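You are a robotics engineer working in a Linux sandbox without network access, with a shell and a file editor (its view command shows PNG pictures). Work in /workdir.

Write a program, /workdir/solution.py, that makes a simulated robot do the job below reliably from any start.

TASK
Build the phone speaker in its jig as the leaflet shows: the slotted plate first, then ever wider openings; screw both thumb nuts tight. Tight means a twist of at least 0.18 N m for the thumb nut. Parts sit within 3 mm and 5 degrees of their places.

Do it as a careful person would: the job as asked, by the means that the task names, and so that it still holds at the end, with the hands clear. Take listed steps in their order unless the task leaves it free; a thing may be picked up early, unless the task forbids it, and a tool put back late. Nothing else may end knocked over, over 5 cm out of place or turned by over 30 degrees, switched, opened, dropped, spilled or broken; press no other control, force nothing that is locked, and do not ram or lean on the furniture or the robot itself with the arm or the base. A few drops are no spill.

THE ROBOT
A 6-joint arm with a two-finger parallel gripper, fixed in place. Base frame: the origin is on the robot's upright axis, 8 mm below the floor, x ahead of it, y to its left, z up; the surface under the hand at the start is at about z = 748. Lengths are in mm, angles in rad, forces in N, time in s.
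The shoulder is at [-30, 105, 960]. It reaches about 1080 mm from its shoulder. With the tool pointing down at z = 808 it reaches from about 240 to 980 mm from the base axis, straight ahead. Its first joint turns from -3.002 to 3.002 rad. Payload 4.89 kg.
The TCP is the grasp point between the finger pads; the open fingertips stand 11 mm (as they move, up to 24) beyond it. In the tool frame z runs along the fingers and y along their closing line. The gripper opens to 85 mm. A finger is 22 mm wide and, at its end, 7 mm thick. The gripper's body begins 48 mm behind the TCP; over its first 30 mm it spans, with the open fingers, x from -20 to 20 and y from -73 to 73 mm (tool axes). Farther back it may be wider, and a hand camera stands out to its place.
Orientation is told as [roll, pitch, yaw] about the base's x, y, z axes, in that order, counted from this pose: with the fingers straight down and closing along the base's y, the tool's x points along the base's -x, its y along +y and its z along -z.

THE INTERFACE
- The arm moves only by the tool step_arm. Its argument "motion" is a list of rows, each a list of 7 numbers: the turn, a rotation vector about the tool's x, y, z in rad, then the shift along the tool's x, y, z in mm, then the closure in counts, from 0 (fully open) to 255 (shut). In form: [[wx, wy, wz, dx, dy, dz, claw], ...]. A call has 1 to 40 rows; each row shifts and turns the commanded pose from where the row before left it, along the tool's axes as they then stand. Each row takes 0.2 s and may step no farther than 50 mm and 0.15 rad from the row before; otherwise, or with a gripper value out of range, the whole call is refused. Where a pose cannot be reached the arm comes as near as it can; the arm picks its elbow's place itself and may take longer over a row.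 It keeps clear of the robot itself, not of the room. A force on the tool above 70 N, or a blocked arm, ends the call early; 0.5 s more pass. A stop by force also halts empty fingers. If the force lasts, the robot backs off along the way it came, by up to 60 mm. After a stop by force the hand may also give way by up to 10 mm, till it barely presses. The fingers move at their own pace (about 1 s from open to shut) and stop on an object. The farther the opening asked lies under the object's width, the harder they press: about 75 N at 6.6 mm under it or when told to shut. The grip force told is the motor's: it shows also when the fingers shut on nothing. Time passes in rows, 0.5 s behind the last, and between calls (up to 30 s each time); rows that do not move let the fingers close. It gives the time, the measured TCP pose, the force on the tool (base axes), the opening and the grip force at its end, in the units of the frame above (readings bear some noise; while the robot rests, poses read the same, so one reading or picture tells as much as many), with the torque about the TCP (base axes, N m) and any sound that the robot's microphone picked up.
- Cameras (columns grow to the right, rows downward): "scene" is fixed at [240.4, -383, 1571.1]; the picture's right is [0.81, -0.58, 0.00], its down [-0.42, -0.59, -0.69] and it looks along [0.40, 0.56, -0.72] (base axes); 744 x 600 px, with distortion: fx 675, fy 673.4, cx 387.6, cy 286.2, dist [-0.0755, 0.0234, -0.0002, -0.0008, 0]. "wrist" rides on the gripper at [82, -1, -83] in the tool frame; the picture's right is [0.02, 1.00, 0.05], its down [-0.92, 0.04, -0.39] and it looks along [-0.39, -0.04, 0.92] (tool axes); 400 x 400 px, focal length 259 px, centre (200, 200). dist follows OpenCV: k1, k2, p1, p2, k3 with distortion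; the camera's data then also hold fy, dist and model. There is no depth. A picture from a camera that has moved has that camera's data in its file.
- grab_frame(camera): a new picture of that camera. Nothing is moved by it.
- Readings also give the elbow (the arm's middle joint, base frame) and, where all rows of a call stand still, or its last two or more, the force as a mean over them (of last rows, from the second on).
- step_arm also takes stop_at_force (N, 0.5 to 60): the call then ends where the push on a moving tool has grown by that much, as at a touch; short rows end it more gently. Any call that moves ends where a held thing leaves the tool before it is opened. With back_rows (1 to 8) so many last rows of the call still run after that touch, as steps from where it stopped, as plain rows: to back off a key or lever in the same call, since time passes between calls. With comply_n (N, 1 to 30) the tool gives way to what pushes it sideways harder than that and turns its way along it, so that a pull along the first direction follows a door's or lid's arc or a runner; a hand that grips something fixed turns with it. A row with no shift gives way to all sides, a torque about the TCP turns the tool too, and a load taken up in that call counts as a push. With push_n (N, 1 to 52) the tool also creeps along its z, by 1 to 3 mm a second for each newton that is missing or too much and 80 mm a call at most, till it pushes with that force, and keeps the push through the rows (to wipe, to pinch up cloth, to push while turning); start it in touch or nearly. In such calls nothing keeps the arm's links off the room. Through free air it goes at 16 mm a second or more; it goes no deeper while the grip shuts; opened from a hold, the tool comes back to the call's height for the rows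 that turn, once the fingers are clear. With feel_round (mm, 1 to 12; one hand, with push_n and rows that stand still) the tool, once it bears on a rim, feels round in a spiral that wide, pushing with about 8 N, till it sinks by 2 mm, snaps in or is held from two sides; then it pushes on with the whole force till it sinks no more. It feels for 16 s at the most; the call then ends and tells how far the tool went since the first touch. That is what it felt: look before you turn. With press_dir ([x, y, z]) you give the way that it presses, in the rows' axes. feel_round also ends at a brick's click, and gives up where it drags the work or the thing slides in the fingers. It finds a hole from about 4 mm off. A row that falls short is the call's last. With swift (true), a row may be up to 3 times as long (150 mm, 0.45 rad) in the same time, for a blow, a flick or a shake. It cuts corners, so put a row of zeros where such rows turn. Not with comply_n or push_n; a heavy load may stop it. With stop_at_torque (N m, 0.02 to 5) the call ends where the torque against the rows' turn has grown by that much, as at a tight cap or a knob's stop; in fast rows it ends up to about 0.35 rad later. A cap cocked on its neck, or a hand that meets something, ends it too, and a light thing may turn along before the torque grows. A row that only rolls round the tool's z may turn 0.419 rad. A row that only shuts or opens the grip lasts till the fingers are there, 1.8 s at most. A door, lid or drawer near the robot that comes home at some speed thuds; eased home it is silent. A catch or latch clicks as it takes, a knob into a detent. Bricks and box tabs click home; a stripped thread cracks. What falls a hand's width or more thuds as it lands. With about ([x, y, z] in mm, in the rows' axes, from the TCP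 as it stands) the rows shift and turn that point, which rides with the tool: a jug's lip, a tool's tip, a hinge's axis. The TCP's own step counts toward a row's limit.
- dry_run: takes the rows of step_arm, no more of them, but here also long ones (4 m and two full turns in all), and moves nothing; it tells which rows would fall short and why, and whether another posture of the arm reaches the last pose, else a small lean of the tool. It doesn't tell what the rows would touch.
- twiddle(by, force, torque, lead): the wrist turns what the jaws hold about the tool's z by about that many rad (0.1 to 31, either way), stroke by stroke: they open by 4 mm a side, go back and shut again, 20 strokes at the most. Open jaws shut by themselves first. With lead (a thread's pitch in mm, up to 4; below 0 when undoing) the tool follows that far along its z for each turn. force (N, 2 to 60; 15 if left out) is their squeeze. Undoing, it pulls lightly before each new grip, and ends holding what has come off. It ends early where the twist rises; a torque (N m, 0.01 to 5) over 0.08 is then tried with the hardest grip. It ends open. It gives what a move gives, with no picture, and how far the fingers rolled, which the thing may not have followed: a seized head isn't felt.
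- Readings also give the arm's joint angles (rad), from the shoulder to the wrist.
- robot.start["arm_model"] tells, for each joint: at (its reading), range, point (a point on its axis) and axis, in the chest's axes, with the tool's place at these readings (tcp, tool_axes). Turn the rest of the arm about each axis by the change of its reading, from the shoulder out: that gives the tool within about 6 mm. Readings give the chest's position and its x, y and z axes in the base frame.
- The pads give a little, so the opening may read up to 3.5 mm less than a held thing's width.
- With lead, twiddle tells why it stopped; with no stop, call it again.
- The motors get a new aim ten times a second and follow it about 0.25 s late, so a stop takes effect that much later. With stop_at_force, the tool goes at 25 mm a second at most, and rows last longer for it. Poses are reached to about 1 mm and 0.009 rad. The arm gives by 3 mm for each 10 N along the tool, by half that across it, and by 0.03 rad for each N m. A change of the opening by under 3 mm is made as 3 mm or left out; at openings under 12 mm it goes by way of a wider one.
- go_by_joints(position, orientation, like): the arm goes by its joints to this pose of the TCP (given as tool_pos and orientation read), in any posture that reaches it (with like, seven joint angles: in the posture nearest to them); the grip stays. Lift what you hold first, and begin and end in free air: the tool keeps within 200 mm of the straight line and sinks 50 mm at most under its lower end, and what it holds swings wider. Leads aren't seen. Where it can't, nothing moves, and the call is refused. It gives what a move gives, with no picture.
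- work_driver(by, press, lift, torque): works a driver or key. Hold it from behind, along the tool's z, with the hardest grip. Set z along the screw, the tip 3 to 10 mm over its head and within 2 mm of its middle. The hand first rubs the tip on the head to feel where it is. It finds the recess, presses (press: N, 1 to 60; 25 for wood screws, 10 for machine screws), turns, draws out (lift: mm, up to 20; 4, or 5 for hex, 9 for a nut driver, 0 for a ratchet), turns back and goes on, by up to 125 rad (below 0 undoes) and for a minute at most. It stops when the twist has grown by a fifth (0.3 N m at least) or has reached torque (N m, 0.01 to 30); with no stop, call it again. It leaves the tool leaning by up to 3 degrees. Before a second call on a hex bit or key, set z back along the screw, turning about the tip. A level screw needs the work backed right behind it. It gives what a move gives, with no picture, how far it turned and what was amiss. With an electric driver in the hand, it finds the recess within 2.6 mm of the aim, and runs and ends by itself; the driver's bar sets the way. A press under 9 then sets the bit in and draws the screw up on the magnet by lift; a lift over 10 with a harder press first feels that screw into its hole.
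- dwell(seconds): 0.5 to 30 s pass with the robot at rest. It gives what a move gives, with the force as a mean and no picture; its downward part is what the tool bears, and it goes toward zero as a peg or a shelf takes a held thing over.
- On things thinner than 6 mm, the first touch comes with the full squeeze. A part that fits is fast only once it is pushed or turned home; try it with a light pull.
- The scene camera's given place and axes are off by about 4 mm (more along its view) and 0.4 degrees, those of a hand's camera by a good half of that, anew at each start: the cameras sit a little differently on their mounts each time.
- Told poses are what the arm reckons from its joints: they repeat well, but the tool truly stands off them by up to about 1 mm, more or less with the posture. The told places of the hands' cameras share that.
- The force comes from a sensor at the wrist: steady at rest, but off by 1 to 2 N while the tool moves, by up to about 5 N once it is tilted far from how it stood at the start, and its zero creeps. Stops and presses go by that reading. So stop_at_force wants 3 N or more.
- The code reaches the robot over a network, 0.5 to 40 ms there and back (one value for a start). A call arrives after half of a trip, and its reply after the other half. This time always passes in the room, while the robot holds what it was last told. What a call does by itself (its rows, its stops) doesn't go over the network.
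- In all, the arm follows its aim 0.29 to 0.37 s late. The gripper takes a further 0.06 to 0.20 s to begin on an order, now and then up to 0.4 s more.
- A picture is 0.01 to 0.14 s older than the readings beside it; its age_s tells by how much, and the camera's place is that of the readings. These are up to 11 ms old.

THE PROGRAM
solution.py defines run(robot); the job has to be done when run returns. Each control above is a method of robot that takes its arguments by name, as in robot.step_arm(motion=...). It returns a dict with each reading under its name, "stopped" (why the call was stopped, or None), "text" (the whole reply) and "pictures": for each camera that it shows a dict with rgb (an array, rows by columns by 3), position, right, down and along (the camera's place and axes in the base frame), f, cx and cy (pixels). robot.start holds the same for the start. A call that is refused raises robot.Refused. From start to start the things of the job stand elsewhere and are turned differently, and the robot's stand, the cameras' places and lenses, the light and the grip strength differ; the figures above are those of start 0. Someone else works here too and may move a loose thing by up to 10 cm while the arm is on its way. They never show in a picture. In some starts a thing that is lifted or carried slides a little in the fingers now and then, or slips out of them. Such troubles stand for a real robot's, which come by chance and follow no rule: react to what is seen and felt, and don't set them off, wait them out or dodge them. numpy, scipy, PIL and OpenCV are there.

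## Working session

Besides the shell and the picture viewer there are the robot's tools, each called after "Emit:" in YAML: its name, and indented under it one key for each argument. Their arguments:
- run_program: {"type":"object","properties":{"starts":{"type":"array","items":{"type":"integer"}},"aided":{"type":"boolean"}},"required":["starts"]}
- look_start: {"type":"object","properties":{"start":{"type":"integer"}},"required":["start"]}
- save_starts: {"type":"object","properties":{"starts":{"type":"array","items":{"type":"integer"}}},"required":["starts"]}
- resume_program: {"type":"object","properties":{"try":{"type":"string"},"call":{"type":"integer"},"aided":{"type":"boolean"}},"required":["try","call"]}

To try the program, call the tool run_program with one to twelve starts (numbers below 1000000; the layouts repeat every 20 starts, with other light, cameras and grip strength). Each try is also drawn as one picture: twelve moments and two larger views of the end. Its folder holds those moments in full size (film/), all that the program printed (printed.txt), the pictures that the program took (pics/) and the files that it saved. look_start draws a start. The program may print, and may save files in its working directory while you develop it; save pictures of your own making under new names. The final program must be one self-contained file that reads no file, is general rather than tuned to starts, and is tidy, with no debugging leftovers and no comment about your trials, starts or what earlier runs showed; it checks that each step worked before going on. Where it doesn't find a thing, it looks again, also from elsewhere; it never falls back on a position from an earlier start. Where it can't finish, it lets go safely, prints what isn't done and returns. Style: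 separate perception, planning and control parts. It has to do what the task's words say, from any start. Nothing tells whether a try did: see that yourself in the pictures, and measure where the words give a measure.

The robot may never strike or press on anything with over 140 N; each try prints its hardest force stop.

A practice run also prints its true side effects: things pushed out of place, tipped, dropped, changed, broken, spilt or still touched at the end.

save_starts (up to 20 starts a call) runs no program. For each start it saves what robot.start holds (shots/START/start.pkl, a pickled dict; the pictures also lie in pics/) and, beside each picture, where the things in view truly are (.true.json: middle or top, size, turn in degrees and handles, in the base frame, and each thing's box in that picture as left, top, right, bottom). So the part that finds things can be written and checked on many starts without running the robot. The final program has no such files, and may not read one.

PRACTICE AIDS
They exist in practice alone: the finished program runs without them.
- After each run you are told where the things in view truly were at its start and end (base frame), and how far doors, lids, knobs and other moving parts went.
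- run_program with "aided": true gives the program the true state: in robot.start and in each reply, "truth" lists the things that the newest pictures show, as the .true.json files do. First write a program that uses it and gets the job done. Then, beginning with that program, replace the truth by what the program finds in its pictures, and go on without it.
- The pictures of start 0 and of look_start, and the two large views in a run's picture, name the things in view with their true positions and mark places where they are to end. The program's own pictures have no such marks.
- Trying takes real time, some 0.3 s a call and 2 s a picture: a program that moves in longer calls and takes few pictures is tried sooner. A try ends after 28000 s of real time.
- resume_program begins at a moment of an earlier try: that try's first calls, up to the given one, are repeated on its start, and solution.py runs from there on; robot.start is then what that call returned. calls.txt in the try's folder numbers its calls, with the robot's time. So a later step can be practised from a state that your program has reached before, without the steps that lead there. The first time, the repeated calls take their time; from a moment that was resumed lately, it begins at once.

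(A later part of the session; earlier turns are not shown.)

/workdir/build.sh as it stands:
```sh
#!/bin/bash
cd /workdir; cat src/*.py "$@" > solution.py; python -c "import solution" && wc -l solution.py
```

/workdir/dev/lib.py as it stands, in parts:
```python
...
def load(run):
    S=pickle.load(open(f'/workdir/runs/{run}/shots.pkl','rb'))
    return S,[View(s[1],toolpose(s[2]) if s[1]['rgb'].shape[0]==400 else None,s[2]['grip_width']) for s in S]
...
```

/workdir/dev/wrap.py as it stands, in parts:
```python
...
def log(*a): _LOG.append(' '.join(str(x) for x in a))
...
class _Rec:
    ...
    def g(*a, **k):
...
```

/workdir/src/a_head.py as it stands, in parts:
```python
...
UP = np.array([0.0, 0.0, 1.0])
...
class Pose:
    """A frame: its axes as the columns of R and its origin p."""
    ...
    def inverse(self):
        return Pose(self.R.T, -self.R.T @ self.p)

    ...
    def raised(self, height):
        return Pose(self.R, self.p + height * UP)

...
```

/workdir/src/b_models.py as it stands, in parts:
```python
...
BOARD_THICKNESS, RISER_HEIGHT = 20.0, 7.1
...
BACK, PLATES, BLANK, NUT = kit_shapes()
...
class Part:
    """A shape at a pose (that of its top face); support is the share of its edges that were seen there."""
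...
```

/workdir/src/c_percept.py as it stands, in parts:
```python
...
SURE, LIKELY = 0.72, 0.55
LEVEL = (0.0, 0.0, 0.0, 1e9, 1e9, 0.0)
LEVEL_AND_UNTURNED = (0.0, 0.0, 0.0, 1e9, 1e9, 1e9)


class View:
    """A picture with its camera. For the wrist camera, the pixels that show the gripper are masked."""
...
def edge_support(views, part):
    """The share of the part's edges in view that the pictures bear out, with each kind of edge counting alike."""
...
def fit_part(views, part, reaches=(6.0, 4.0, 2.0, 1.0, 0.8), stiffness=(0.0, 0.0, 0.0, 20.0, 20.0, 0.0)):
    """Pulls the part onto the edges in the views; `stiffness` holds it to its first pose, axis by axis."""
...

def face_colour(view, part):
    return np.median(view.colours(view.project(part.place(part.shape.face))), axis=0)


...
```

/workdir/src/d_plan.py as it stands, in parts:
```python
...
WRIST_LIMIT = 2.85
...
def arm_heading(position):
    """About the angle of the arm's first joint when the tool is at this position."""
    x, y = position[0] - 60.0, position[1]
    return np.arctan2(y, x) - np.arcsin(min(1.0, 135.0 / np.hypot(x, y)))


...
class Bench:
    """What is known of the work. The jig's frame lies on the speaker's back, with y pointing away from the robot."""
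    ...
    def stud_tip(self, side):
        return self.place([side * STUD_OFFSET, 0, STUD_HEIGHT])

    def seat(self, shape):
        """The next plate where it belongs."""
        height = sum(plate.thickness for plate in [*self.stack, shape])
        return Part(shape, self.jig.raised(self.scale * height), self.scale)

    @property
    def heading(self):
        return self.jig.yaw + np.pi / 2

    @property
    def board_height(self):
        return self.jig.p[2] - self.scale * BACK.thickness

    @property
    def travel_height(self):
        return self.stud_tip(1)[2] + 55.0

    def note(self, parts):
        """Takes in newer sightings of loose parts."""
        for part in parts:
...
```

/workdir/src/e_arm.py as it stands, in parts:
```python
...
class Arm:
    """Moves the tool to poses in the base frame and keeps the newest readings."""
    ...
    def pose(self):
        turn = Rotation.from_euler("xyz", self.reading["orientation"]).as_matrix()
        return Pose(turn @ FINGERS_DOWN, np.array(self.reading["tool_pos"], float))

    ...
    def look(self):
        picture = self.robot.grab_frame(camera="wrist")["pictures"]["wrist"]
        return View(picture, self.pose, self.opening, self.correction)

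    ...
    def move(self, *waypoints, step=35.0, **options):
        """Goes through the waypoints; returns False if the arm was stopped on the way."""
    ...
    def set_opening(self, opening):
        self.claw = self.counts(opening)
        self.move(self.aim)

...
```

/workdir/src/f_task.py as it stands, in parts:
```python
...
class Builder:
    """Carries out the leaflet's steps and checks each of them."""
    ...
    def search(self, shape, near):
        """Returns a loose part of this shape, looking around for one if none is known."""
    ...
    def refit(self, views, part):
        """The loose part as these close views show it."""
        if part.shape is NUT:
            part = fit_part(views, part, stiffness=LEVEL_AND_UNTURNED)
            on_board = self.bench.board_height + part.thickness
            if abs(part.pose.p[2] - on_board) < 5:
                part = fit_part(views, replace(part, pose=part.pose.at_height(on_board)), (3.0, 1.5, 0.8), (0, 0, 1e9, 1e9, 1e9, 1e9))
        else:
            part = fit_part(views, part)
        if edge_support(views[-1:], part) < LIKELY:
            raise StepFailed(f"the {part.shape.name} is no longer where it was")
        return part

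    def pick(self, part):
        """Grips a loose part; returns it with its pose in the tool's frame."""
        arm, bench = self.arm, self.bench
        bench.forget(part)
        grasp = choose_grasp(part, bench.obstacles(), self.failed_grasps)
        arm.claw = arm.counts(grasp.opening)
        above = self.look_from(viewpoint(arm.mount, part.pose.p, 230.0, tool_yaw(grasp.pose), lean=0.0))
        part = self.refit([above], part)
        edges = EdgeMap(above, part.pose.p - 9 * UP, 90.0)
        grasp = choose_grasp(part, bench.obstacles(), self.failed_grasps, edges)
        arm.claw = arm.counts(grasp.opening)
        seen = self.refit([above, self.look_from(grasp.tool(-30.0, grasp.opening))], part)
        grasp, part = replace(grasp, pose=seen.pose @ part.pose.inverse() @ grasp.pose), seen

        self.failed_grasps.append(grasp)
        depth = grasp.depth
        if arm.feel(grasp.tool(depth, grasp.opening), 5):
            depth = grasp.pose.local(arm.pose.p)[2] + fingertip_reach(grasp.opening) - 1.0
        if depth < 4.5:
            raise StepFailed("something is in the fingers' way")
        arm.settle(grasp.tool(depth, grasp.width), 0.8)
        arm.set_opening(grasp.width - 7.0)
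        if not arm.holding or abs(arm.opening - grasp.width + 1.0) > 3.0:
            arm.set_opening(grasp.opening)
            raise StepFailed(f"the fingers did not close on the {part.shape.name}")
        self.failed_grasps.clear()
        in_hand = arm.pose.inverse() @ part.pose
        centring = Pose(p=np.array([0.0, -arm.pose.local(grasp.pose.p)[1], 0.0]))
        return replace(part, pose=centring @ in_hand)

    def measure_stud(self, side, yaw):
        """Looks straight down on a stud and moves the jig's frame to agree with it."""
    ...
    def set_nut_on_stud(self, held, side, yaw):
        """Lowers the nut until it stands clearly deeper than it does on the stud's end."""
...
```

```bash
cd /workdir; sed -i '/edges = EdgeMap(above/d; s/self.failed_grasps, edges)/self.failed_grasps, above)/' src/f_task.py; ./build.sh dev/wrap.py; python -m pyflakes solution.py 2>&1 | head; cut -c1-260 runs/008_start100/log.txt | head -40; grep -h "find_stud\|real\|<< survey" runs/008_*/log.txt | cut -c1-150
```

```text
1168 solution.py
python3.13: No module named pyflakes
  #1 shot 0 wrist
  #2 shot 1 scene
  #3 t5.0 step13  p[705.6,150.4,1097.6] o[0.003,0.152,0.201] F[-1.0,-0.4,0.8] T[0.03,-0.15,0.01] w85.2 g0.0 
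  #4 shot 2 wrist
<< find_jig [. <speaker back [612.93 121.49 787.41] rv[ 0. -0.] yaw -77.31 s0.79>] 
  #5 t10.8 step7  p[690.5,368.8,1015.6] o[-0.004,0.154,0.216] F[0.8,0.5,0.7] T[-0.08,0.09,0.0] w85.2 g0.1 
  #6 shot 3 wrist
  #7 t14.1 step13  p[785.8,-54.8,1015.0] o[0.0,0.152,0.218] F[-0.2,-0.2,0.0] T[0.01,-0.03,-0.01] w85.2 g0.1 
  #8 shot 4 wrist
  #9 t16.2 step7  p[737.8,157.0,1014.9] o[-0.003,0.152,0.217] F[0.5,0.2,0.4] T[-0.03,0.06,0.0] w85.2 g0.1 
  #10 shot 5 wrist
<< size_factor 1.03 
  #11 t22.2 step14  p[611.2,121.0,916.7] o[0.001,0.002,-1.349] F[0.3,-0.2,-0.1] T[0.04,0.04,0.0] w85.2 g0.0 
  #12 shot 6 wrist
  #13 t27.9 step25  p[611.3,121.3,916.5] o[0.004,0.0,1.794] F[-0.6,-0.8,0.7] T[0.14,-0.1,-0.01] w85.2 g0.0 
  #14 shot 7 wrist
  #15 t29.5 step3  p[613.1,120.0,834.2] o[0.006,0.0,1.794] F[-0.2,-0.4,1.0] T[0.07,-0.01,0.01] w24.8 g0.2 
  #16 t31.0 step4 {'stop_at_force': 4} p[613.1,119.9,814.4] o[0.006,0.0,1.794] F[0.0,-0.2,0.8] T[0.05,0.0,0.01] w24.8 g0.0 
  #17 t34.6 step20 {'stop_at_force': 4} p[612.7,120.4,802.8] o[0.006,0.0,1.794] F[0.0,-0.8,0.5] T[0.11,0.01,0.0] w24.8 g0.0 stopped in row 16: the force on the tool changed by as much as was asked; the commanded pose now lies on the row's line,as far along as 
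  #18 t36.1 step4  p[611.9,119.6,913.7] o[0.006,0.0,1.794] F[0.5,-0.6,-0.2] T[0.09,0.07,-0.03] w24.8 g0.0 
<< find_nuts [<thumb nut [590.96 445.16 790.74] rv[0. 0.] yaw -0.00 s0.98>] 
<< find_nuts [<thumb nut [ 714.92 -202.01  785.07] rv[0. 0.] yaw -0.00 s0.87>] 
<< find_nuts [] 
<< survey <bench [613.68 120.15 778.28] rv[0. 0.] yaw -77.14 L157.04 [<horn plate 4 [740.42 -65.02 783.06] rv[-2.08  0.23] yaw 104.05 s0.92> <horn plate 6 [812.44 162.39 782.43] rv[-0.45  0.07] yaw 91.79 s0.93> <horn plate 1 [846.92 -61.32 780.47] rv[1.16 3.55
>> add_plate [slotted plate]
>> measure_stud [1 1.80]
  #19 t38.1 step5  p[610.2,132.5,908.5] o[-0.007,0.0,1.794] F[0.0,0.6,1.0] T[-0.09,0.0,0.0] w24.8 g0.0 
  #20 shot 8 wrist
<< find_stud [628.89  56.84 859.06] moved [0.6 0.7 0. ]
<< measure_stud None 
>> search [slotted plate [613.68 120.15 778.28]]
<< search <slotted plate [743.82 350.05 785.59] rv[-0.13 -0.09] yaw -74.34 s0.97> 
>> pick [<slotted plate [743.82 350.05 785.59] rv[-0.13 -0.09] yaw -74.34 s0.97>]
<< choose_grasp <grasp [724.99 344.77 785.63] rv[-0.13 -0.09] yaw -74.34 w15.8 o27.8 d14.8 c0.0> 
  #21 t41.5 step13  p[725.9,389.4,932.8] o[-0.003,0.005,1.842] F[-0.3,-0.8,0.4] T[0.11,-0.05,-0.01] w27.6 g0.0 mean force: [0.05,-0.07,0.67]
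  #22 shot 9 wrist
>> refit [[.] <slotted plate [743.82 350.05 785.59] rv[-0.13 -0.09] yaw -74.34 s0.97>]
<< refit <slotted plate [743.44 349.67 786.77] rv[-0.23 -0.65] yaw -74.28 s0.95> 
Traceback (most recent call last):
  File "solution.py", line 1164, in run
<< survey <bench [613.68 120.15 778.28] rv[0. 0.] yaw -77.14 L157.04 [<horn plate 4 [740.42 -65.02 783.06] rv[-2.08  0.23] yaw 104.05 s0.92> <horn pla
<< find_stud [628.89  56.84 859.06] moved [0.6 0.7 0. ]
real 40.79698300361633
<< survey <bench [530.35 170.92 779.78] rv[0. 0.] yaw -82.42 L156.38 [<horn plate 6 [624.66 191.77 783.54] rv[-1.13 -0.01] yaw 87.88 s0.98> <horn plat
<< find_stud [539.17 105.   860.22] moved [ 0.2 -1.1  0. ]
real 42.2962646484375
<< survey <bench [530.47 -99.4  760.01] rv[0. 0.] yaw -97.06 L150.61 [<horn plate 1 [ 697.68 -316.86  763.97] rv[ 0.29 -0.03] yaw 64.40 s0.99> <horn p
<< find_stud [ 522.52 -162.29  837.48] moved [-0.2 -0.4  0. ]
real 41.228148221969604
<< survey <bench [602.25  88.22 773.73] rv[0. 0.] yaw -78.34 L159.86 [<horn plate 6 [736.4  -93.42 777.76] rv[-0.56 -0.04] yaw 101.53 s0.98> <horn pla
<< find_stud [616.36  22.36 855.95] moved [ 0.6 -0.4  0. ]
real 40.06797909736633
```

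```bash
cd /workdir; python - <<'E'
s=open('src/f_task.py').read()
a=s.index("        if part.shape is NUT:\n            part = fit_part(views"); b=s.index("        if edge_support(views[-1:], part) < LIKELY")
s=s[:a]+"        part = fit_nut(views, part, self.bench.floors) if part.shape is NUT else fit_part(views, part)\n"+s[b:]
open('src/f_task.py','w').write(s)
s=open('src/c_percept.py').read()
s=s.replace('''def face_colour(''','''def fit_nut(views, nut, floors):
    """Refits a nut that lies flat. Its size tells its distance poorly, so it is set on a floor where that fits."""
    nut = fit_part(views[:1], nut, stiffness=LEVEL_AND_UNTURNED)
    camera = views[0].camera.p
    options = []
    for floor in floors:
        position = camera + (nut.pose.p - camera) * (floor + nut.thickness - camera[2]) / (nut.pose.p - camera)[2]
        options.append(fit_part(views, replace(nut, pose=Pose(nut.pose.R, position)), (3.0, 1.5, 0.8), SLIDING))
    best = max(options, key=lambda option: option.support)
    free = fit_part(views, nut, stiffness=LEVEL_AND_UNTURNED)
    return best if best.support > free.support - 0.15 else free


def face_colour(''').replace("1e9, 1e9, 1e9)\n\n","1e9, 1e9, 1e9)\nSLIDING = (0.0, 0.0, 1e9, 1e9, 1e9, 1e9)\n\n",1)
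open('src/c_percept.py','w').write(s)
E
./build.sh dev/wrap.py
```

```text
1176 solution.py
```

Emit:
run_program:
  starts: [100,101,103,7]

```text
start 100: the program ran to its end; ended at 288 s after 203 calls; force stops 0; side effects: none; picture: runs/009_start100/film.png
truly, at the start (base frame, mm): phone slot plate middle [744.0, 349.0, 780.0], turned -74.0 degrees; horn plate middle [846.0, -62.0, 777.0], turned -68.0 degrees; horn plate middle [554.0, 290.0, 776.0], turned 139.0 degrees; horn plate middle [637.0, -73.0, 778.0], turned -56.0 degrees; horn plate middle [740.0, -66.0, 778.0], turned -76.0 degrees; horn plate middle [655.0, 343.0, 778.0], turned -73.0 degrees; horn plate middle [812.0, 161.0, 778.0], turned -88.0 degrees; horn plate middle [712.0, 142.0, 778.0], turned -77.0 degrees; thumb nut middle [591.0, 446.0, 774.0], turned 56.0 degrees; thumb nut middle [714.0, -204.0, 774.0], turned 5.0 degrees
truly, at the end (base frame, mm): phone slot plate middle [615.0, 120.0, 785.0], turned -77.0 degrees; horn plate middle [615.0, 120.0, 795.0], turned -77.0 degrees; horn plate middle [614.0, 119.0, 804.0], turned 103.0 degrees; horn plate middle [615.0, 120.0, 813.0], turned 103.0 degrees; horn plate middle [615.0, 119.0, 822.0], turned -77.0 degrees; horn plate middle [615.0, 120.0, 830.0], turned -77.0 degrees; horn plate middle [615.0, 120.0, 839.0], turned -77.0 degrees; horn plate middle [615.0, 120.0, 848.0], turned -77.0 degrees; thumb nut middle [591.0, 446.0, 774.0], turned 56.0 degrees; thumb nut middle [714.0, -204.0, 774.0], turned 5.0 degrees; speaker back middle [615.0, 120.0, 813.0], turned -77.0 degrees; grey project board middle [700.0, 140.0, 762.0], turned -77.0 degrees; speaker leaflet middle [955.0, 166.0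, 881.0], turned -79.0 degrees
in g
    try: r = f(*a, **k)
             ~^^^^^^^^^
  File "solution.py", line 938, in refit
    part = fit_nut(views, part, self.bench.floors) if part.shape is NUT else fit_part(views, part)
                                ^^^^^^^^^^^^^^^^^
AttributeError: 'Bench' object has no attribute 'floors'

start 101: the program ran to its end; ended at 308 s after 225 calls; force stops 0; side effects: none; picture: runs/009_start101/film.png
truly, at the start (base frame, mm): phone slot plate middle [583.0, 377.0, 781.0], turned 84.0 degrees; horn plate middle [751.0, 11.0, 780.0], turned 82.0 degrees; horn plate middle [505.0, 378.0, 780.0], turned -88.0 degrees; horn plate middle [731.0, 192.0, 780.0], turned -79.0 degrees; horn plate middle [541.0, -21.0, 780.0], turned 119.0 degrees; horn plate middle [701.0, 392.0, 780.0], turned 103.0 degrees; horn plate middle [625.0, 192.0, 780.0], turned -92.0 degrees; horn plate middle [662.0, -18.0, 780.0], turned 82.0 degrees; thumb nut middle [519.0, 492.0, 776.0], turned 83.0 degrees; thumb nut middle [616.0, -117.0, 776.0], turned 49.0 degrees
truly, at the end (base frame, mm): phone slot plate middle [530.0, 170.0, 786.0], turned -83.0 degrees; horn plate middle [530.0, 170.0, 796.0], turned 97.0 degrees; horn plate middle [530.0, 170.0, 805.0], turned -83.0 degrees; horn plate middle [531.0, 170.0, 814.0], turned -83.0 degrees; horn plate middle [530.0, 170.0, 823.0], turned -83.0 degrees; horn plate middle [530.0, 170.0, 831.0], turned 97.0 degrees; horn plate middle [530.0, 170.0, 840.0], turned -83.0 degrees; horn plate middle [530.0, 170.0, 849.0], turned 97.0 degrees; thumb nut middle [519.0, 492.0, 776.0], turned 83.0 degrees; thumb nut middle [616.0, -117.0, 776.0], turned 49.0 degrees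; grey project board middle [618.0, 182.0, 763.0], turned -83.0 degrees; speaker back middle [530.0, 170.0, 815.0], turned -83.0 degrees; speaker leaflet middle [874.0, 248.0, 882.0], turned -84.0 degrees
in g
    try: r = f(*a, **k)
             ~^^^^^^^^^
  File "solution.py", line 938, in refit
    part = fit_nut(views, part, self.bench.floors) if part.shape is NUT else fit_part(views, part)
                                ^^^^^^^^^^^^^^^^^
AttributeError: 'Bench' object has no attribute 'floors'

start 103: the program ran to its end; ended at 284 s after 218 calls; force stops 0; side effects: none; picture: runs/009_start103/film.png
truly, at the start (base frame, mm): phone slot plate middle [643.0, 81.0, 761.0], turned -97.0 degrees; horn plate middle [697.0, -316.0, 760.0], turned 64.0 degrees; horn plate middle [561.0, 101.0, 760.0], turned -100.0 degrees; horn plate middle [485.0, -275.0, 758.0], turned -124.0 degrees; horn plate middle [703.0, -94.0, 760.0], turned -106.0 degrees; horn plate middle [733.0, 69.0, 760.0], turned -97.0 degrees; horn plate middle [602.0, -291.0, 760.0], turned 79.0 degrees; horn plate middle [625.0, -111.0, 760.0], turned -97.0 degrees; thumb nut middle [603.0, 211.0, 756.0], turned -114.0 degrees; thumb nut middle [550.0, -422.0, 756.0], turned -92.0 degrees
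truly, at the end (base frame, mm): phone slot plate middle [530.0, -100.0, 766.0], turned -97.0 degrees; horn plate middle [529.0, -100.0, 776.0], turned 83.0 degrees; horn plate middle [529.0, -99.0, 784.0], turned -97.0 degrees; horn plate middle [530.0, -99.0, 793.0], turned -97.0 degrees; horn plate middle [529.0, -99.0, 801.0], turned -97.0 degrees; horn plate middle [529.0, -99.0, 810.0], turned -97.0 degrees; horn plate middle [530.0, -100.0, 818.0], turned 83.0 degrees; horn plate middle [529.0, -99.0, 827.0], turned -98.0 degrees; thumb nut middle [603.0, 211.0, 756.0], turned -114.0 degrees; thumb nut middle [550.0, -422.0, 756.0], turned -92.0 degrees; grey project board middle [614.0, -110.0, 744.0], turned -97.0 degrees; speaker back middle [530.0, -99.0, 794.0], turned -97.0 degrees; speaker leaflet middle [865.0, -149.0, 864.0], turned -97.0 degrees
in g
    try: r = f(*a, **k)
             ~^^^^^^^^^
  File "solution.py", line 938, in refit
    part = fit_nut(views, part, self.bench.floors) if part.shape is NUT else fit_part(views, part)
                                ^^^^^^^^^^^^^^^^^
AttributeError: 'Bench' object has no attribute 'floors'

start 7: the program ran to its end; ended at 276 s after 203 calls; force stops 0; side effects: none; picture: runs/009_start7/film.png
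truly, at the start (base frame, mm): phone slot plate middle [634.0, -107.0, 776.0], turned 96.0 degrees; horn plate middle [560.0, 288.0, 774.0], turned 102.0 degrees; horn plate middle [829.0, -82.0, 774.0], turned 100.0 degrees; horn plate middle [777.0, 133.0, 774.0], turned 99.0 degrees; horn plate middle [641.0, 300.0, 774.0], turned -78.0 degrees; horn plate middle [750.0, 327.0, 774.0], turned -78.0 degrees; horn plate middle [737.0, -93.0, 774.0], turned -78.0 degrees; horn plate middle [703.0, 109.0, 774.0], turned -78.0 degrees; thumb nut middle [586.0, 438.0, 770.0], turned 86.0 degrees; thumb nut middle [695.0, -239.0, 770.0], turned -67.0 degrees; speaker back middle [603.0, 89.0, 810.0], turned -78.0 degrees; grey project board middle [691.0, 106.0, 757.0], turned -78.0 degrees
truly, at the end (base frame, mm): phone slot plate middle [603.0, 88.0, 781.0], turned -79.0 degrees; horn plate middle [603.0, 88.0, 791.0], turned 101.0 degrees; horn plate middle [603.0, 88.0, 800.0], turned 101.0 degrees; horn plate middle [603.0, 89.0, 809.0], turned 101.0 degrees; horn plate middle [603.0, 88.0, 818.0], turned -79.0 degrees; horn plate middle [603.0, 88.0, 827.0], turned -79.0 degrees; horn plate middle [603.0, 88.0, 836.0], turned -79.0 degrees; horn plate middle [603.0, 88.0, 845.0], turned -79.0 degrees; thumb nut middle [586.0, 438.0, 770.0], turned 86.0 degrees; thumb nut middle [695.0, -239.0, 770.0], turned -67.0 degrees; speaker back middle [603.0, 88.0, 810.0], turned -79.0 degrees; grey project board middle [691.0, 106.0, 757.0], turned -78.0 degrees
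in g
    try: r = f(*a, **k)
             ~^^^^^^^^^
  File "solution.py", line 938, in refit
    part = fit_nut(views, part, self.bench.floors) if part.shape is NUT else fit_part(views, part)
                                ^^^^^^^^^^^^^^^^^
AttributeError: 'Bench' object has no attribute 'floors'
```

```bash
cd /workdir; cat > dev/sum.py <<'E'
import sys,re,glob
for d in sys.argv[1:]:
    L=open(d+'/log.txt').read().splitlines(); out=[]; cur=None
    print('==',d,L[-1])
    for i,l in enumerate(L):
        m=re.match(r'  #(\d+)',l)
        if m: n=m.group(1)
        if l.startswith('>> add_'): out.append('\n  '+l[7:].replace('plate ','').replace('horn ','')+'#'+n)
        if l.startswith('<< find_stud'): out.append('stud'+re.sub(r'\s+',' ',l.split('moved')[-1])[:-4].replace('[ ','[')+']')
        if l.startswith('<< choose_grasp'): g=' '.join(l.split()[-4:])
        if l.startswith('<< pick') or l.startswith('<< look_at_held'):
            v=[float(x) for x in re.findall(r'-?\d+\.\d*',l[l.index('['):])]
            if l.startswith('<< pick'): out.append('G('+g[:-1]+f' x{v[0]:.0f})'); 
            else: out.append('h(%.1f %.1f %.1f p%.1f s%.2f)'%(v[0]-ref[0],v[1]-ref[1],v[2]-ref[2],v[4],v[-1]))
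            ref=v
        if "'stop_at_force': 6" in l: out.append('PECK-STOP' if 'stopped' in l else 'in')
        elif 'stopped' in l and '#' in l and cur: out.append('stop#'+n+(' LEFT' if 'left the tool' in l else '')+(' LIMIT' if 'limit' in l else ''))
        if l.startswith('<< survey'): cur=1
        if l.startswith('!!'): out.append('\n     '+l+' #'+n)
        if l.startswith('<< is_seated False'): out.append('NOT SEATED')
        if 'sound' in l or 'heard' in l: out.append('SOUND:'+l.split('|')[-1][-50:])
    print(' '.join(out))
E
python dev/sum.py runs/009_*
```

```text
== runs/009_start100 real 329.63317942619324

  [slotted plate]#18 stud [0.3 0.7 ] G(w15.7 o27.7 d14.8 c0.0 x-0) h(-0.1 0.1 0.2 p-0.6 s0.86) in h(0.2 -0.1 -0.2 p-0.6 s0.84) 
  [1]#43 stud [0.3 -0.1 ] G(w54.9 o66.9 d11.8 c0.0 x0) h(-0.3 0.1 0.7 p0.3 s0.91) in h(-0.2 -0.2 0.1 p0.3 s0.91) 
  [2]#64 stud [0. -0.] G(w54.9 o66.9 d11.8 c0.7 x-10) h(0.2 0.7 0.6 p-0.5 s0.82) in h(-0.4 -0.6 -0.1 p-0.4 s0.86) 
  [3]#87 stud [-0.3 -0. ] G(w54.9 o66.9 d11.8 c2.0 x29) h(-0.1 0.2 0.4 p-0.5 s0.86) in h(0.0 0.1 -0.1 p-0.5 s0.89) 
  [4]#110 stud [0.7 -0. ] G(w54.9 o66.9 d11.8 c0.0 x0) h(-0.2 0.2 0.3 p-0.3 s0.86) in h(0.2 -0.2 -0.2 p-0.3 s0.94) 
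  [5]#134 stud [0.1 -0.3 ] G(w54.9 o66.9 d11.8 c0.0 x-1) h(0.0 -0.1 0.2 p-0.3 s0.88) in h(-0.0 0.1 0.2 p-0.2 s0.91) 
  [6]#155 stud [0.1 -0. ] G(w54.9 o66.9 d11.8 c2.0 x-30) h(0.2 -0.1 0.8 p0.6 s0.73) in h(-0.9 -0.1 0.2 p-0.3 s0.81) 
  [7]#180 stud [-0.3 0.1 ] G(w54.9 o66.9 d11.8 c0.0 x-0) h(0.2 0.1 -0.5 p-0.2 s0.89) in h(-0.3 0.1 0.1 p-0.1 s0.93) 
  nut [1]#199 stud [0.4 0.2 ]
== runs/009_start101 real 368.78649711608887

  [slotted plate]#18 stud [0. 0.3 ] G(w15.7 o27.7 d14.7 c0.0 x-0) h(0.0 -0.0 0.4 p0.6 s0.81) in h(-0.1 -0.0 0.2 p0.8 s0.87) 
  [1]#39 stud [-0.4 -0.5 ] G(w54.6 o66.6 d11.8 c0.7 x-9) h(-2.0 0.2 -0.0 p0.6 s0.91) in h(0.8 0.2 -0.4 p1.1 s0.79) 
  [2]#62 stud [-0.1 0.2 ] G(w54.6 o66.6 d11.8 c0.0 x0) h(-0.3 0.2 0.6 p-0.8 s0.85) in h(-0.0 0.1 -0.3 p-0.4 s0.90) 
  [3]#89 stud [0.2 -0.3 ] G(w54.6 o60.6 d11.8 c2.2 x9) h(-0.3 0.0 -1.1 p0.5 s0.94) in h(-0.5 -0.0 -0.1 p0.6 s0.90) 
  [4]#114 stud [0. 0.2 ] G(w54.6 o66.6 d11.8 c0.0 x0) h(0.3 0.1 0.4 p-0.4 s0.93) in h(0.0 0.1 0.2 p-0.3 s0.98) 
  [5]#141 stud [-0.1 0.1 ] G(w54.6 o66.6 d11.8 c0.0 x0) h(0.0 0.4 0.3 p-0.3 s0.88) in h(0.1 -0.3 -0.6 p-0.1 s0.91) 
  [6]#164 stud [-0.1 -0. ] G(w54.6 o66.6 d11.8 c1.3 x19) h(0.1 -0.2 0.9 p-0.3 s0.80) in h(-0.1 -0.1 -0.8 p-0.2 s0.85) 
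  [7]#190 stud [-0.6 0.6 ] G(w54.6 o66.6 d11.8 c0.0 x-0) h(-0.1 0.1 -0.1 p-0.5 s0.89) PECK-STOP h(0.2 0.1 -0.1 p-0.4 s0.94) in h(-0.3 0.3 -0.5 p-0.4 s0.93) 
  nut [1]#221 stud [0.8 -0.4 ]
== runs/009_start103 real 326.0737497806549

  [slotted plate]#18 stud [-0.1 -0.5 ] G(w15.1 o27.1 d14.3 c0.0 x-0) h(-0.2 0.0 0.6 p-0.8 s0.82) in h(0.1 -0.4 0.2 p-0.6 s0.84) 
  [1]#44 stud [-0.3 -0. ] G(w52.6 o64.6 d11.5 c1.3 x-18) h(-0.5 0.2 0.8 p-0.3 s0.94) in h(0.3 0.1 -0.5 p0.1 s0.93) 
  [2]#69 stud [-0.1 -0.1 ] G(w52.6 o64.6 d11.5 c0.0 x0) h(-0.0 0.0 0.9 p-0.5 s0.87) in h(0.3 0.1 -0.2 p-0.2 s0.91) 
  [3]#95 stud [0. -0.3 ] G(w52.6 o64.6 d11.5 c1.3 x-19) h(-0.4 0.2 -0.1 p-0.0 s0.93) in h(0.1 -0.0 0.2 p-0.0 s0.94) 
  [4]#123 stud [0.2 0.2 ] G(w52.6 o64.6 d11.5 c0.0 x-0) h(0.1 0.2 0.4 p-0.4 s0.92) in h(-0.1 -0.2 0.5 p-0.5 s0.91) 
  [5]#146 stud [-0.5 0.7 ] G(w52.6 o64.6 d11.5 c0.0 x0) h(0.0 0.2 -0.3 p-0.4 s0.89) in h(0.2 0.2 0.3 p-0.3 s0.91) 
  [6]#167 stud [0.3 -0.3 ] G(w52.6 o64.6 d11.5 c0.0 x-0) h(-0.4 0.2 0.9 p-0.3 s0.88) in h(0.2 0.1 -0.1 p-0.2 s0.84) 
  [7]#192 stud [-0.6 -0.1 ] G(w52.6 o64.6 d11.5 c0.0 x0) h(0.1 0.1 -0.1 p0.1 s0.94) in h(0.3 0.4 -0.1 p0.2 s0.88) 
  nut [1]#214 stud [0.6 0.1 ]
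== runs/009_start7 real 320.93569684028625

  [slotted plate]#18 stud [0.3 -0.7 ] G(w16.0 o28.0 d15.0 c0.0 x0) h(-0.2 0.0 0.0 p0.3 s0.85) in h(-0.1 0.1 0.2 p0.3 s0.86) 
  [1]#38 stud [-0.4 0.1 ] G(w55.9 o67.9 d12.0 c0.0 x0) h(-0.1 0.1 -0.1 p-0.4 s0.97) in h(0.0 0.2 0.2 p-0.4 s0.97) 
  [2]#63 stud [-0.1 -0.1 ] G(w55.9 o67.9 d12.0 c0.0 x-0) h(-0.3 0.1 -0.1 p-0.1 s0.93) in h(0.0 0.1 -0.0 p-0.1 s0.94) 
  [3]#85 stud [0.2 -0.1 ] G(w55.9 o67.9 d12.0 c0.0 x-0) h(-0.3 0.2 -0.5 p-0.3 s0.99) in h(-0.2 -0.4 0.1 p-0.3 s0.98) 
  [4]#109 stud [0.3 0.4 ] G(w55.9 o67.9 d12.0 c0.0 x-0) h(-0.2 0.1 0.4 p-0.2 s0.93) in h(-0.1 -0.1 -0.5 p-0.2 s0.99) 
  [5]#132 stud [0.1 -0.5 ] G(w55.9 o67.9 d12.0 c0.0 x0) h(0.3 0.1 0.4 p-0.3 s0.97) in h(-0.1 -0.2 -0.1 p-0.3 s0.95) 
  [6]#154 stud [0.2 0.5 ] G(w55.9 o67.9 d12.0 c0.0 x-0) h(0.2 -0.4 0.1 p-0.6 s0.84) in h(-0.3 0.2 0.5 p-0.5 s0.86) 
  [7]#178 stud [-0.3 -0.6 ] G(w55.9 o67.9 d12.0 c0.0 x-1) h(-0.3 -0.0 -0.7 p0.0 s0.97) in h(0.3 -0.2 0.0 p0.1 s1.00) 
  nut [1]#199 stud [0.2 0.5 ]
```

```bash
cd /workdir; python - <<'E'
s=open('src/d_plan.py').read()
s=s.replace('''    @property
    def travel_height''','''    @property
    def floors(self):
        """The heights of the board and of the table under it."""
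        return self.board_height, self.board_height - self.scale * BOARD_THICKNESS

    @property
    def travel_height''')
open('src/d_plan.py','w').write(s)
E
sed -i 's/    for shape in PLATES:\n        builder/XX/' src/f_task.py
cat > dev/mkstate.py <<'E'
import sys,pickle
st=pickle.load(open(f'/workdir/runs/{sys.argv[1]}/state.pkl','rb'))[int(sys.argv[2])]
P=lambda R,p: f"Pose(np.array({R.tolist()}),np.array({p.tolist()}))"
open('/workdir/dev/state_gen.py','w').write(f'''

def survey(arm):
    arm.correction = {P(*st['corr'])}
    by = {{s.name: s for s in PLATES + [NUT]}}
    return Bench({P(*st['jig'])}, {st['scale']}, [{', '.join(f"Part(by[{n!r}], {P(R,p)}, {st['scale']})" for n,R,p in st['loose'])}], PLATES[:{st['stack']}])
''')
print(st['name'],st['stack'],[n for n,_,_ in st['loose']])
E
python dev/mkstate.py 009_start100 199
cat > dev/x2.py <<'E'
def run(robot):
    arm=Arm(robot); B=Builder(arm,survey(arm)); bench=B.bench; side=1
    yaw = arm_heading(bench.stud_tip(side)) + WRIST_LIMIT
    B.measure_stud(side, yaw)
    held = B.pick(B.search(NUT, bench.stud_tip(side)))
    B.set_nut_on_stud(held, side, yaw)
    log('nut bottom vs tip',(arm.pose@held.pose).p-bench.stud_tip(1)-held.thickness*UP)
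    def nutlog():
        v=arm.look(); n=fit_part([v],replace(held,pose=arm.pose@held.pose),stiffness=LEVEL_AND_UNTURNED)
        log('NUT',(arm.pose.inverse()@n.pose).p,n.support,[t for t in robot.shots[-1][3] if 'nut' in t['name'] or 'back' in t['name']])
    nutlog()
    for stroke in range(7):
        stop=False
        for part in range(3):
            r=arm.reading=robot.step_arm(motion=[[0,0,0.19,0,0,0,arm.claw]]*10,push_n=3,stop_at_torque=0.15)
            if r['stopped']: stop=True; break
        nutlog()
        if stop: break
        arm.aim=arm.pose
        arm.set_opening(35)
        arm.reading=robot.step_arm(motion=[[0,0,-0.38,0,0,0,arm.claw]]*15); arm.aim=arm.pose
        arm.set_opening(22)
    for i in range(6):
        r=robot.step_arm(motion=[[0,0,0.03,0,0,0,arm.claw]]+[[0,0,0,0,0,0,arm.claw]]*2)
        if abs(r['torque'][2])>0.35: break
    arm.reading=r; arm.aim=arm.pose; arm.set_opening(35); arm.move(arm.aim.raised(50)); arm.look()
E
./build.sh dev/state_gen.py dev/x2.py dev/wrap.py
```

```text
measure_stud 8 ['thumb nut', 'thumb nut']
1213 solution.py
```

Emit:
resume_program:
  try: "009_start100"
  call: 199
  aided: true

```text
start 100: the program ran to its end; ended at 393 s after 64 calls; force stops 0; side effects: none; picture: runs/010_start100/film.png
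truly, at the start (base frame, mm): phone slot plate middle [744.0, 349.0, 780.0], turned -74.0 degrees; horn plate middle [846.0, -62.0, 777.0], turned -68.0 degrees; horn plate middle [554.0, 290.0, 776.0], turned 139.0 degrees; horn plate middle [637.0, -73.0, 778.0], turned -56.0 degrees; horn plate middle [740.0, -66.0, 778.0], turned -76.0 degrees; horn plate middle [655.0, 343.0, 778.0], turned -73.0 degrees; horn plate middle [812.0, 161.0, 778.0], turned -88.0 degrees; horn plate middle [712.0, 142.0, 778.0], turned -77.0 degrees; thumb nut middle [591.0, 446.0, 774.0], turned 56.0 degrees; thumb nut middle [714.0, -204.0, 774.0], turned 5.0 degrees
truly, at the end (base frame, mm): phone slot plate middle [614.0, 120.0, 785.0], turned -78.0 degrees; horn plate middle [614.0, 120.0, 795.0], turned -78.0 degrees; horn plate middle [614.0, 119.0, 804.0], turned 102.0 degrees; horn plate middle [614.0, 120.0, 813.0], turned 102.0 degrees; horn plate middle [614.0, 120.0, 822.0], turned -78.0 degrees; horn plate middle [614.0, 120.0, 830.0], turned -78.0 degrees; horn plate middle [614.0, 120.0, 839.0], turned -78.0 degrees; horn plate middle [615.0, 120.0, 848.0], turned -78.0 degrees; thumb nut middle [591.0, 446.0, 774.0], turned 56.0 degrees; thumb nut middle [628.0, 56.0, 861.0], turned 53.0 degrees; speaker back middle [614.0, 120.0, 813.0], turned -78.0 degrees; grey project board middle [700.0, 140.0, 762.0], turned -77.0 degrees; speaker leaflet middle [955.0, 166.0, 881.0], turned -79.0 degrees
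```

```bash
cd /workdir; cat > dev/lg.sh <<'E'
#!/bin/bash
# compact log: lg.sh run from to
sed -n "${2:-1},${3:-9999}p" /workdir/runs/$1/log.txt | sed -E "s/the force on the tool changed by as much as was asked/FORCE/; s/; the commanded pose.*//; s/mean force/mF/; s/'//g; s/stop_at_//g; s/ +/ /g; s/, size: [^]]*\]//g; s/, box: [^]]*\]//g; s/name: //g" | cut -c1-${4:-260}
E
chmod +x dev/lg.sh; dev/lg.sh 010_start100 8 200 330
```

```text
>> search [thumb nut [629.48 56.67 858.94]]
<< search <thumb nut [ 715.06 -201.69 783.18] rv[0. 0.] yaw 0.00 s0.00> 
>> pick [<thumb nut [ 715.06 -201.69 783.18] rv[0. 0.] yaw 0.00 s0.00>]
<< choose_grasp <grasp [ 715.06 -201.69 783.18] rv[-0. -0.] yaw -165.00 w24.9 o36.9 d10.7 c0.0> 
 #4 t288.4 step23 p[755.5,-185.2,927.8] o[0.007,-0.003,0.267] F[-0.3,0.1,0.6] T[0.0,0.0,-0.01] w37.2 g0.0 mF: [0.02,-0.03,0.4]
 #5 shot 2 wrist
>> refit [[.] <thumb nut [ 715.06 -201.69 783.18] rv[0. 0.] yaw 0.00 s0.00>]
<< refit <thumb nut [ 714.52 -202.98 780.14] rv[0. 0.] yaw 0.00 s0.90> 
<< choose_grasp <grasp [ 714.52 -202.98 780.14] rv[-0. -0.] yaw -165.00 w24.9 o36.9 d10.7 c0.0> 
 #6 t290.8 step8 p[715.7,-203.0,832.0] o[0.002,0.0,0.26] F[0.2,-0.3,0.1] T[0.06,0.05,-0.01] w37.2 g0.1 
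 #7 shot 3 wrist
>> refit [[. .] <thumb nut [ 714.52 -202.98 780.14] rv[0. 0.] yaw 0.00 s0.90>]
<< refit <thumb nut [ 714.76 -202.95 780.14] rv[-0. 0.] yaw 0.00 s0.75> 
 #8 t293.4 step9 {force: 5} p[715.7,-202.8,792.0] o[0.002,0.0,0.26] F[0.2,0.3,0.4] T[-0.04,0.04,0.01] w37.2 g0.0 
 #9 t294.3 step1 p[715.4,-202.8,792.7] o[0.002,0.0,0.26] F[-0.2,-0.2,0.4] T[0.03,-0.01,0.0] w37.2 g0.2 
 #10 t296.5 step1 p[715.4,-202.8,792.9] o[0.002,0.0,0.26] F[-0.1,-0.5,0.2] T[0.05,0.01,-0.01] w25.2 g33.8 mF: [-0.06,-0.03,0.5]
<< pick <thumb nut [ 0.66 -0. 12.76] rv[-0.11 0.03] yaw -165.10 s0.75> 
>> set_nut_on_stud [<thumb nut [ 0.66 -0. 12.76] rv[-0.11 0.03] yaw -165.10 s0.75> 1 2.71]
 #11 t302.4 step26 p[629.1,57.2,896.5] o[-0.005,0.003,2.71] F[0.7,0.2,-0.8] T[-0.01,0.12,0.0] w25.2 g33.7 
 #12 shot 4 wrist
 #13 t303.4 step1 p[627.1,53.6,887.1] o[-0.005,0.003,2.71] F[0.1,-0.5,-0.3] T[0.08,0.05,0.0] w25.2 g33.8 
 #14 t304.4 step1 p[626.7,52.9,887.3] o[-0.005,0.003,2.71] F[-0.1,0.0,0.4] T[0.02,0.01,0.0] w24.8 g33.8 
 #15 t306.6 step15 {force: 4} p[626.7,53.0,885.6] o[-0.005,0.003,2.71] F[0.2,-0.2,0.8] T[0.04,0.04,0.01] w24.8 g33.4 stopped in row 9: FORCE
 #16 t307.5 step1 p[626.7,53.1,888.3] o[-0.005,0.002,2.71] F[0.3,0.7,-0.2] T[-0.08,0.07,-0.02] w24.8 g33.9 
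 #17 t308.4 step1 p[629.1,56.5,887.4] o[0.003,-0.007,2.71] F[0.5,-0.2,-0.5] T[0.03,0.1,-0.01] w24.8 g33.7 
 #18 t309.3 step1 p[628.7,56.6,887.9] o[0.004,0.0,2.718] F[-0.2,0.4,0.0] T[-0.04,-0.02,-0.02] w24.8 g33.3 
 #19 t310.2 step1 p[629.0,57.5,887.9] o[0.004,-0.002,2.716] F[-0.4,0.1,-0.4] T[-0.01,-0.04,0.0] w24.8 g33.9 
 #20 t311.1 step1 p[629.0,57.4,887.8] o[-0.005,-0.002,2.707] F[0.2,-0.4,-0.2] T[0.06,0.04,-0.02] w24.8 g33.4 
 #21 t312.0 step1 p[629.4,56.3,888.4] o[-0.005,-0.002,2.707] F[-0.3,0.3,-0.5] T[-0.03,-0.01,-0.03] w24.8 g33.5 
 #22 t312.9 step1 p[629.3,56.4,888.0] o[0.005,0.007,2.707] F[0.0,0.2,0.6] T[-0.03,0.02,-0.01] w24.8 g33.8 
 #23 t315.7 step15 {force: 4} p[628.5,57.0,884.0] o[0.003,0.005,2.709] F[0.1,0.0,1.1] T[0.09,0.04,0.01] w24.8 g33.7 stopped in row 11: FORCE
<< set_nut_on_stud <thumb nut [ 0.66 -0. 12.76] rv[-0.11 0.03] yaw -165.10 s0.75> 
nut bottom vs tip [-0.34 -0. -1.43]
 #24 shot 5 wrist
NUT [ 1.53 -0.31 11.81] 0.9166666666666666 [{thumb nut, centre: [591.0, 446.0, 774.0], yaw: 56.0, tilt: 0, foot_top_z: [767.0, 781.0]}, {thumb nut, centre: [629.0, 56.0, 865.0], yaw: 145.0, tilt: 0, foot_top_z: [858.0, 872.0]}, {speaker back, centre: [615.0, 120.0, 813.0], yaw: -77.0, tilt: 0, foot_top_z: [767.0, 860.0]}]
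 #25 t318.8 step10 {push_n: 3,torque: 0.15} p[628.9,56.9,883.8] o[-0.002,0.0,0.81] F[0.1,2.1,1.1] T[0.13,-0.03,-0.01] w24.8 g33.8 
 #26 t321.5 step10 {push_n: 3,torque: 0.15} p[629.0,56.3,883.3] o[0.0,-0.004,-1.093] F[0.0,-0.2,3.6] T[0.13,0.14,0.01] w24.8 g33.6 
 #27 t324.2 step10 {push_n: 3,torque: 0.15} p[628.6,57.1,883.1] o[0.0,-0.002,-2.99] F[-2.8,0.6,3.7] T[0.24,0.16,0.01] w24.8 g33.9 
 #28 shot 6 wrist
NUT [-0.42 0.09 13.79] 0.9506172839506174 [{thumb nut, centre: [591.0, 446.0, 774.0], yaw: 56.0, tilt: 0, foot_top_z: [767.0, 781.0]}, {thumb nut, centre: [629.0, 57.0, 864.0], yaw: 178.0, tilt: 0, foot_top_z: [857.0, 871.0]}, {speaker back, centre: [615.0, 121.0, 813.0], yaw: -77.0, tilt: 0, foot_top_z: [767.0, 860.0]}]
 #29 t325.9 step1 p[628.5,57.1,883.1] o[0.0,-0.002,-2.993] F[-0.4,-0.7,0.3] T[0.11,-0.02,-0.01] w34.8 g0.1 mF: [-0.49,-0.79,0.32]
 #30 t329.6 step15 p[629.1,56.7,882.2] o[0.002,0.003,2.71] F[0.2,-0.8,0.3] T[0.11,0.05,-0.01] w34.8 g0.1 
 #31 t331.5 step1 p[629.2,56.7,882.3] o[0.0,0.003,2.71] F[0.1,-0.8,0.3] T[0.12,0.04,-0.01] w23.6 g16.8 mF: [0.09,-0.34,0.36]
 #32 t334.2 step10 {push_n: 3,torque: 0.15} p[628.9,56.7,882.0] o[-0.002,0.004,0.806] F[0.0,0.0,2.9] T[0.15,0.27,0.02] w23.6 g16.6 
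 #33 t336.9 step10 {push_n: 3,torque: 0.15} p[629.1,56.8,881.4] o[-0.002,0.0,-1.096] F[-0.7,-0.1,3.1] T[0.06,-0.07,0.01] w23.6 g16.4 
 #34 t339.6 step10 {push_n: 3,torque: 0.15} p[629.2,56.7,881.1] o[0.0,0.0,-2.992] F[0.3,-0.3,3.5] T[0.15,0.21,0.02] w23.6 g16.5 
 #35 shot 7 wrist
NUT [-1.47 0.12 12.69] 0.9743589743589745 [{thumb nut, centre: [591.0, 446.0, 774.0], yaw: 56.0, tilt: 0, foot_top_z: [767.0, 781.0]}, {thumb nut, centre: [629.0, 56.0, 863.0], yaw: -149.0, tilt: 0, foot_top_z: [856.0, 870.0]}, {speaker back, centre: [615.0, 120.0, 813.0], yaw: -77.0, tilt: 0, foot_top_z: [767.0, 860.0]}]
 #36 t340.9 step1 p[629.2,56.8,880.4] o[0.0,0.0,-2.992] F[0.1,-0.8,0.2] T[0.11,0.04,0.01] w34.8 g0.1 mF: [0.0,-0.62,0.94]
 #37 t344.7 step15 p[629.0,56.8,880.2] o[0.007,0.003,2.709] F[-0.1,0.1,-0.1] T[-0.01,0.01,-0.01] w34.8 g0.0 
 #38 t346.7 step1 p[629.0,56.8,880.3] o[0.007,0.003,2.709] F[0.0,0.4,-0.2] T[-0.04,0.01,-0.01] w24.8 g16.3 mF: [-0.08,0.34,-0.03]
 #39 t349.5 step10 {push_n: 3,torque: 0.15} p[629.2,56.7,879.9] o[0.0,0.007,0.801] F[-0.8,-0.1,2.8] T[0.02,-0.06,0.01] w24.8 g16.2 
 #40 t352.2 step10 {push_n: 3,torque: 0.15} p[629.0,56.5,879.6] o[-0.003,-0.005,-1.096] F[-0.1,-0.1,3.4] T[0.03,0.02,0.01] w24.8 g15.8 
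 #41 t354.9 step10 {push_n: 3,torque: 0.15} p[628.8,56.5,879.2] o[0.003,-0.001,-2.995] F[0.7,-0.4,3.4] T[0.18,0.22,0.01] w24.8 g16.7 
 #42 shot 8 wrist
NUT [-0.45 0.32 10.88] 0.9753086419753085 [{thumb nut, centre: [591.0, 446.0, 774.0], yaw: 56.0, tilt: 0, foot_top_z: [767.0, 781.0]}, {thumb nut, centre: [629.0, 56.0, 862.0], yaw: -115.0, tilt: 0, foot_top_z: [855.0, 869.0]}, {speaker back, centre: [614.0, 120.0, 813.0], yaw: -77.0, tilt: 0, foot_top_z: [767.0, 860.0]}]
 #43 t356.3 step1 p[628.8,56.5,879.2] o[0.003,-0.001,-2.997] F[-0.4,-0.5,-0.3] T[0.08,-0.03,-0.01] w34.8 g0.1 mF: [0.09,-0.32,0.22]
 #44 t360.0 step15 p[628.7,56.6,878.5] o[0.002,0.005,2.707] F[0.1,0.2,0.0] T[-0.01,0.04,0.0] w34.8 g0.1 
 #45 t361.3 step1 p[628.7,56.6,878.6] o[0.0,0.005,2.707] F[-0.1,0.5,-0.3] T[-0.05,0.01,-0.01] w25.2 g16.0 mF: [0.0,0.45,-0.2]
 #46 t364.0 step10 {push_n: 3,torque: 0.15} p[628.9,56.6,878.3] o[-0.003,0.005,0.799] F[-0.2,1.2,2.8] T[-0.04,0.13,0.01] w25.2 g16.6 
 #47 t366.7 step10 {push_n: 3,torque: 0.15} p[628.9,56.5,878.1] o[-0.003,-0.004,-1.1] F[-0.4,0.4,3.2] T[-0.03,-0.01,0.02] w25.2 g16.7 
 #48 t369.6 step10 {push_n: 3,torque: 0.15} p[628.7,56.5,877.7] o[0.004,-0.002,-3.002] F[-0.8,0.8,2.7] T[-0.17,-0.07,0.0] w25.2 g16.5 
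 #49 shot 9 wrist
NUT [-0.75 0.03 10.73] 0.9595238095238096 [{thumb nut, centre: [591.0, 446.0, 774.0], yaw: 56.0, tilt: 0, foot_top_z: [767.0, 781.0]}, {thumb nut, centre: [629.0, 56.0, 861.0], yaw: -82.0, tilt: 0, foot_top_z: [855.0, 868.0]}, {speaker back, centre: [614.0, 120.0, 813.0], yaw: -77.0, tilt: 0, foot_top_z: [767.0, 860.0]}]
 #50 t370.9 step1 p[628.9,56.5,876.5] o[0.004,-0.002,-2.995] F[-0.9,0.1,-0.4] T[-0.01,-0.09,0.0] w35.2 g0.0 mF: [-0.66,0.43,0.46]
 #51 t374.6 step15 p[629.0,56.4,876.6] o[0.002,0.005,2.704] F[-0.4,-0.2,0.1] T[0.03,-0.01,-0.01] w35.2 g0.0 
 #52 t376.1 step1 p[629.0,56.5,876.7] o[0.002,0.005,2.704] F[-0.3,0.1,-0.3] T[-0.02,0.0,-0.01] w24.8 g16.5 mF: [-0.34,0.05,-0.17]
 #53 t378.8 step10 {push_n: 3,torque: 0.15} p[628.8,56.4,876.3] o[-0.002,0.005,0.805] F[-0.2,0.6,2.8] T[-0.03,0.01,0.01] w24.8 g16.2 
 #54 t382.6 step10 {push_n: 3,torque: 0.15} p[628.7,56.7,876.2] o[0.002,0.0,-1.03] F[0.6,-0.6,0.2] T[0.13,0.08,-0.15] w24.8 g16.3 stopped in row 10: the torque grew by the amount asked
 #55 shot 10 wrist
NUT [-0.27 -0.09 8.94] 0.9753086419753085 [{thumb nut, centre: [591.0, 446.0, 774.0], yaw: 56.0, tilt: 0, foot_top_z: [767.0, 781.0]}, {thumb nut, centre: [628.0, 56.0, 861.0], yaw: 63.0, tilt: 0, foot_top_z: [854.0, 868.0]}, {speaker back, centre: [614.0, 120.0, 813.0], yaw: -77.0, tilt: 0, foot_top_z: [767.0, 860.0]}]
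 #56 t384.0 step3 p[628.5,56.7,876.2] o[0.0,0.002,-1.049] F[-0.9,-0.5,-0.1] T[0.08,0.05,0.1] w24.8 g16.5 mF: [-0.47,-0.27,-0.37]
 #57 t385.3 step3 p[628.5,56.7,876.2] o[0.0,0.002,-1.081] F[0.6,0.0,-0.3] T[-0.01,0.18,0.1] w24.8 g16.7 mF: [0.21,0.02,-0.5]
 #58 t386.6 step3 p[628.4,56.7,876.2] o[0.0,0.002,-1.112] F[0.7,0.5,-0.7] T[-0.07,0.16,0.09] w24.8 g16.4 mF: [0.05,-0.07,-0.5]
 #59 t387.9 step3 p[628.2,56.5,876.0] o[0.0,0.002,-1.139] F[0.1,0.4,0.1] T[-0.07,0.06,0.11] w24.8 g16.4 mF: [0.1,0.48,-0.18]
 #60 t389.2 step3 p[628.2,56.5,875.9] o[0.0,0.002,-1.173] F[0.0,0.4,-0.5] T[-0.05,0.05,0.12] w24.8 g16.6 mF: [-0.1,0.45,-0.65]
 #61 t390.5 step3 p[628.2,56.5,875.9] o[0.0,0.002,-1.195] F[-0.4,0.6,-0.6] T[-0.06,-0.01,0.1] w24.8 g16.2 mF: [-0.33,0.31,-0.57]
 #62 t391.6 step1 p[628.2,56.5,875.9] o[0.0,0.002,-1.206] F[-0.3,0.6,-0.7] T[-0.07,-0.01,0.0] w34.8 g0.0 mF: [-0.18,0.45,-0.63]
 #63 t392.7 step2 p[627.9,56.6,926.2] o[0.002,0.002,-1.204] F[-0.5,0.5,-0.6] T[-0.08,-0.03,-0.04] w34.8 g0.0 
 #64 shot 11 wrist
real 398.57683849334717
```

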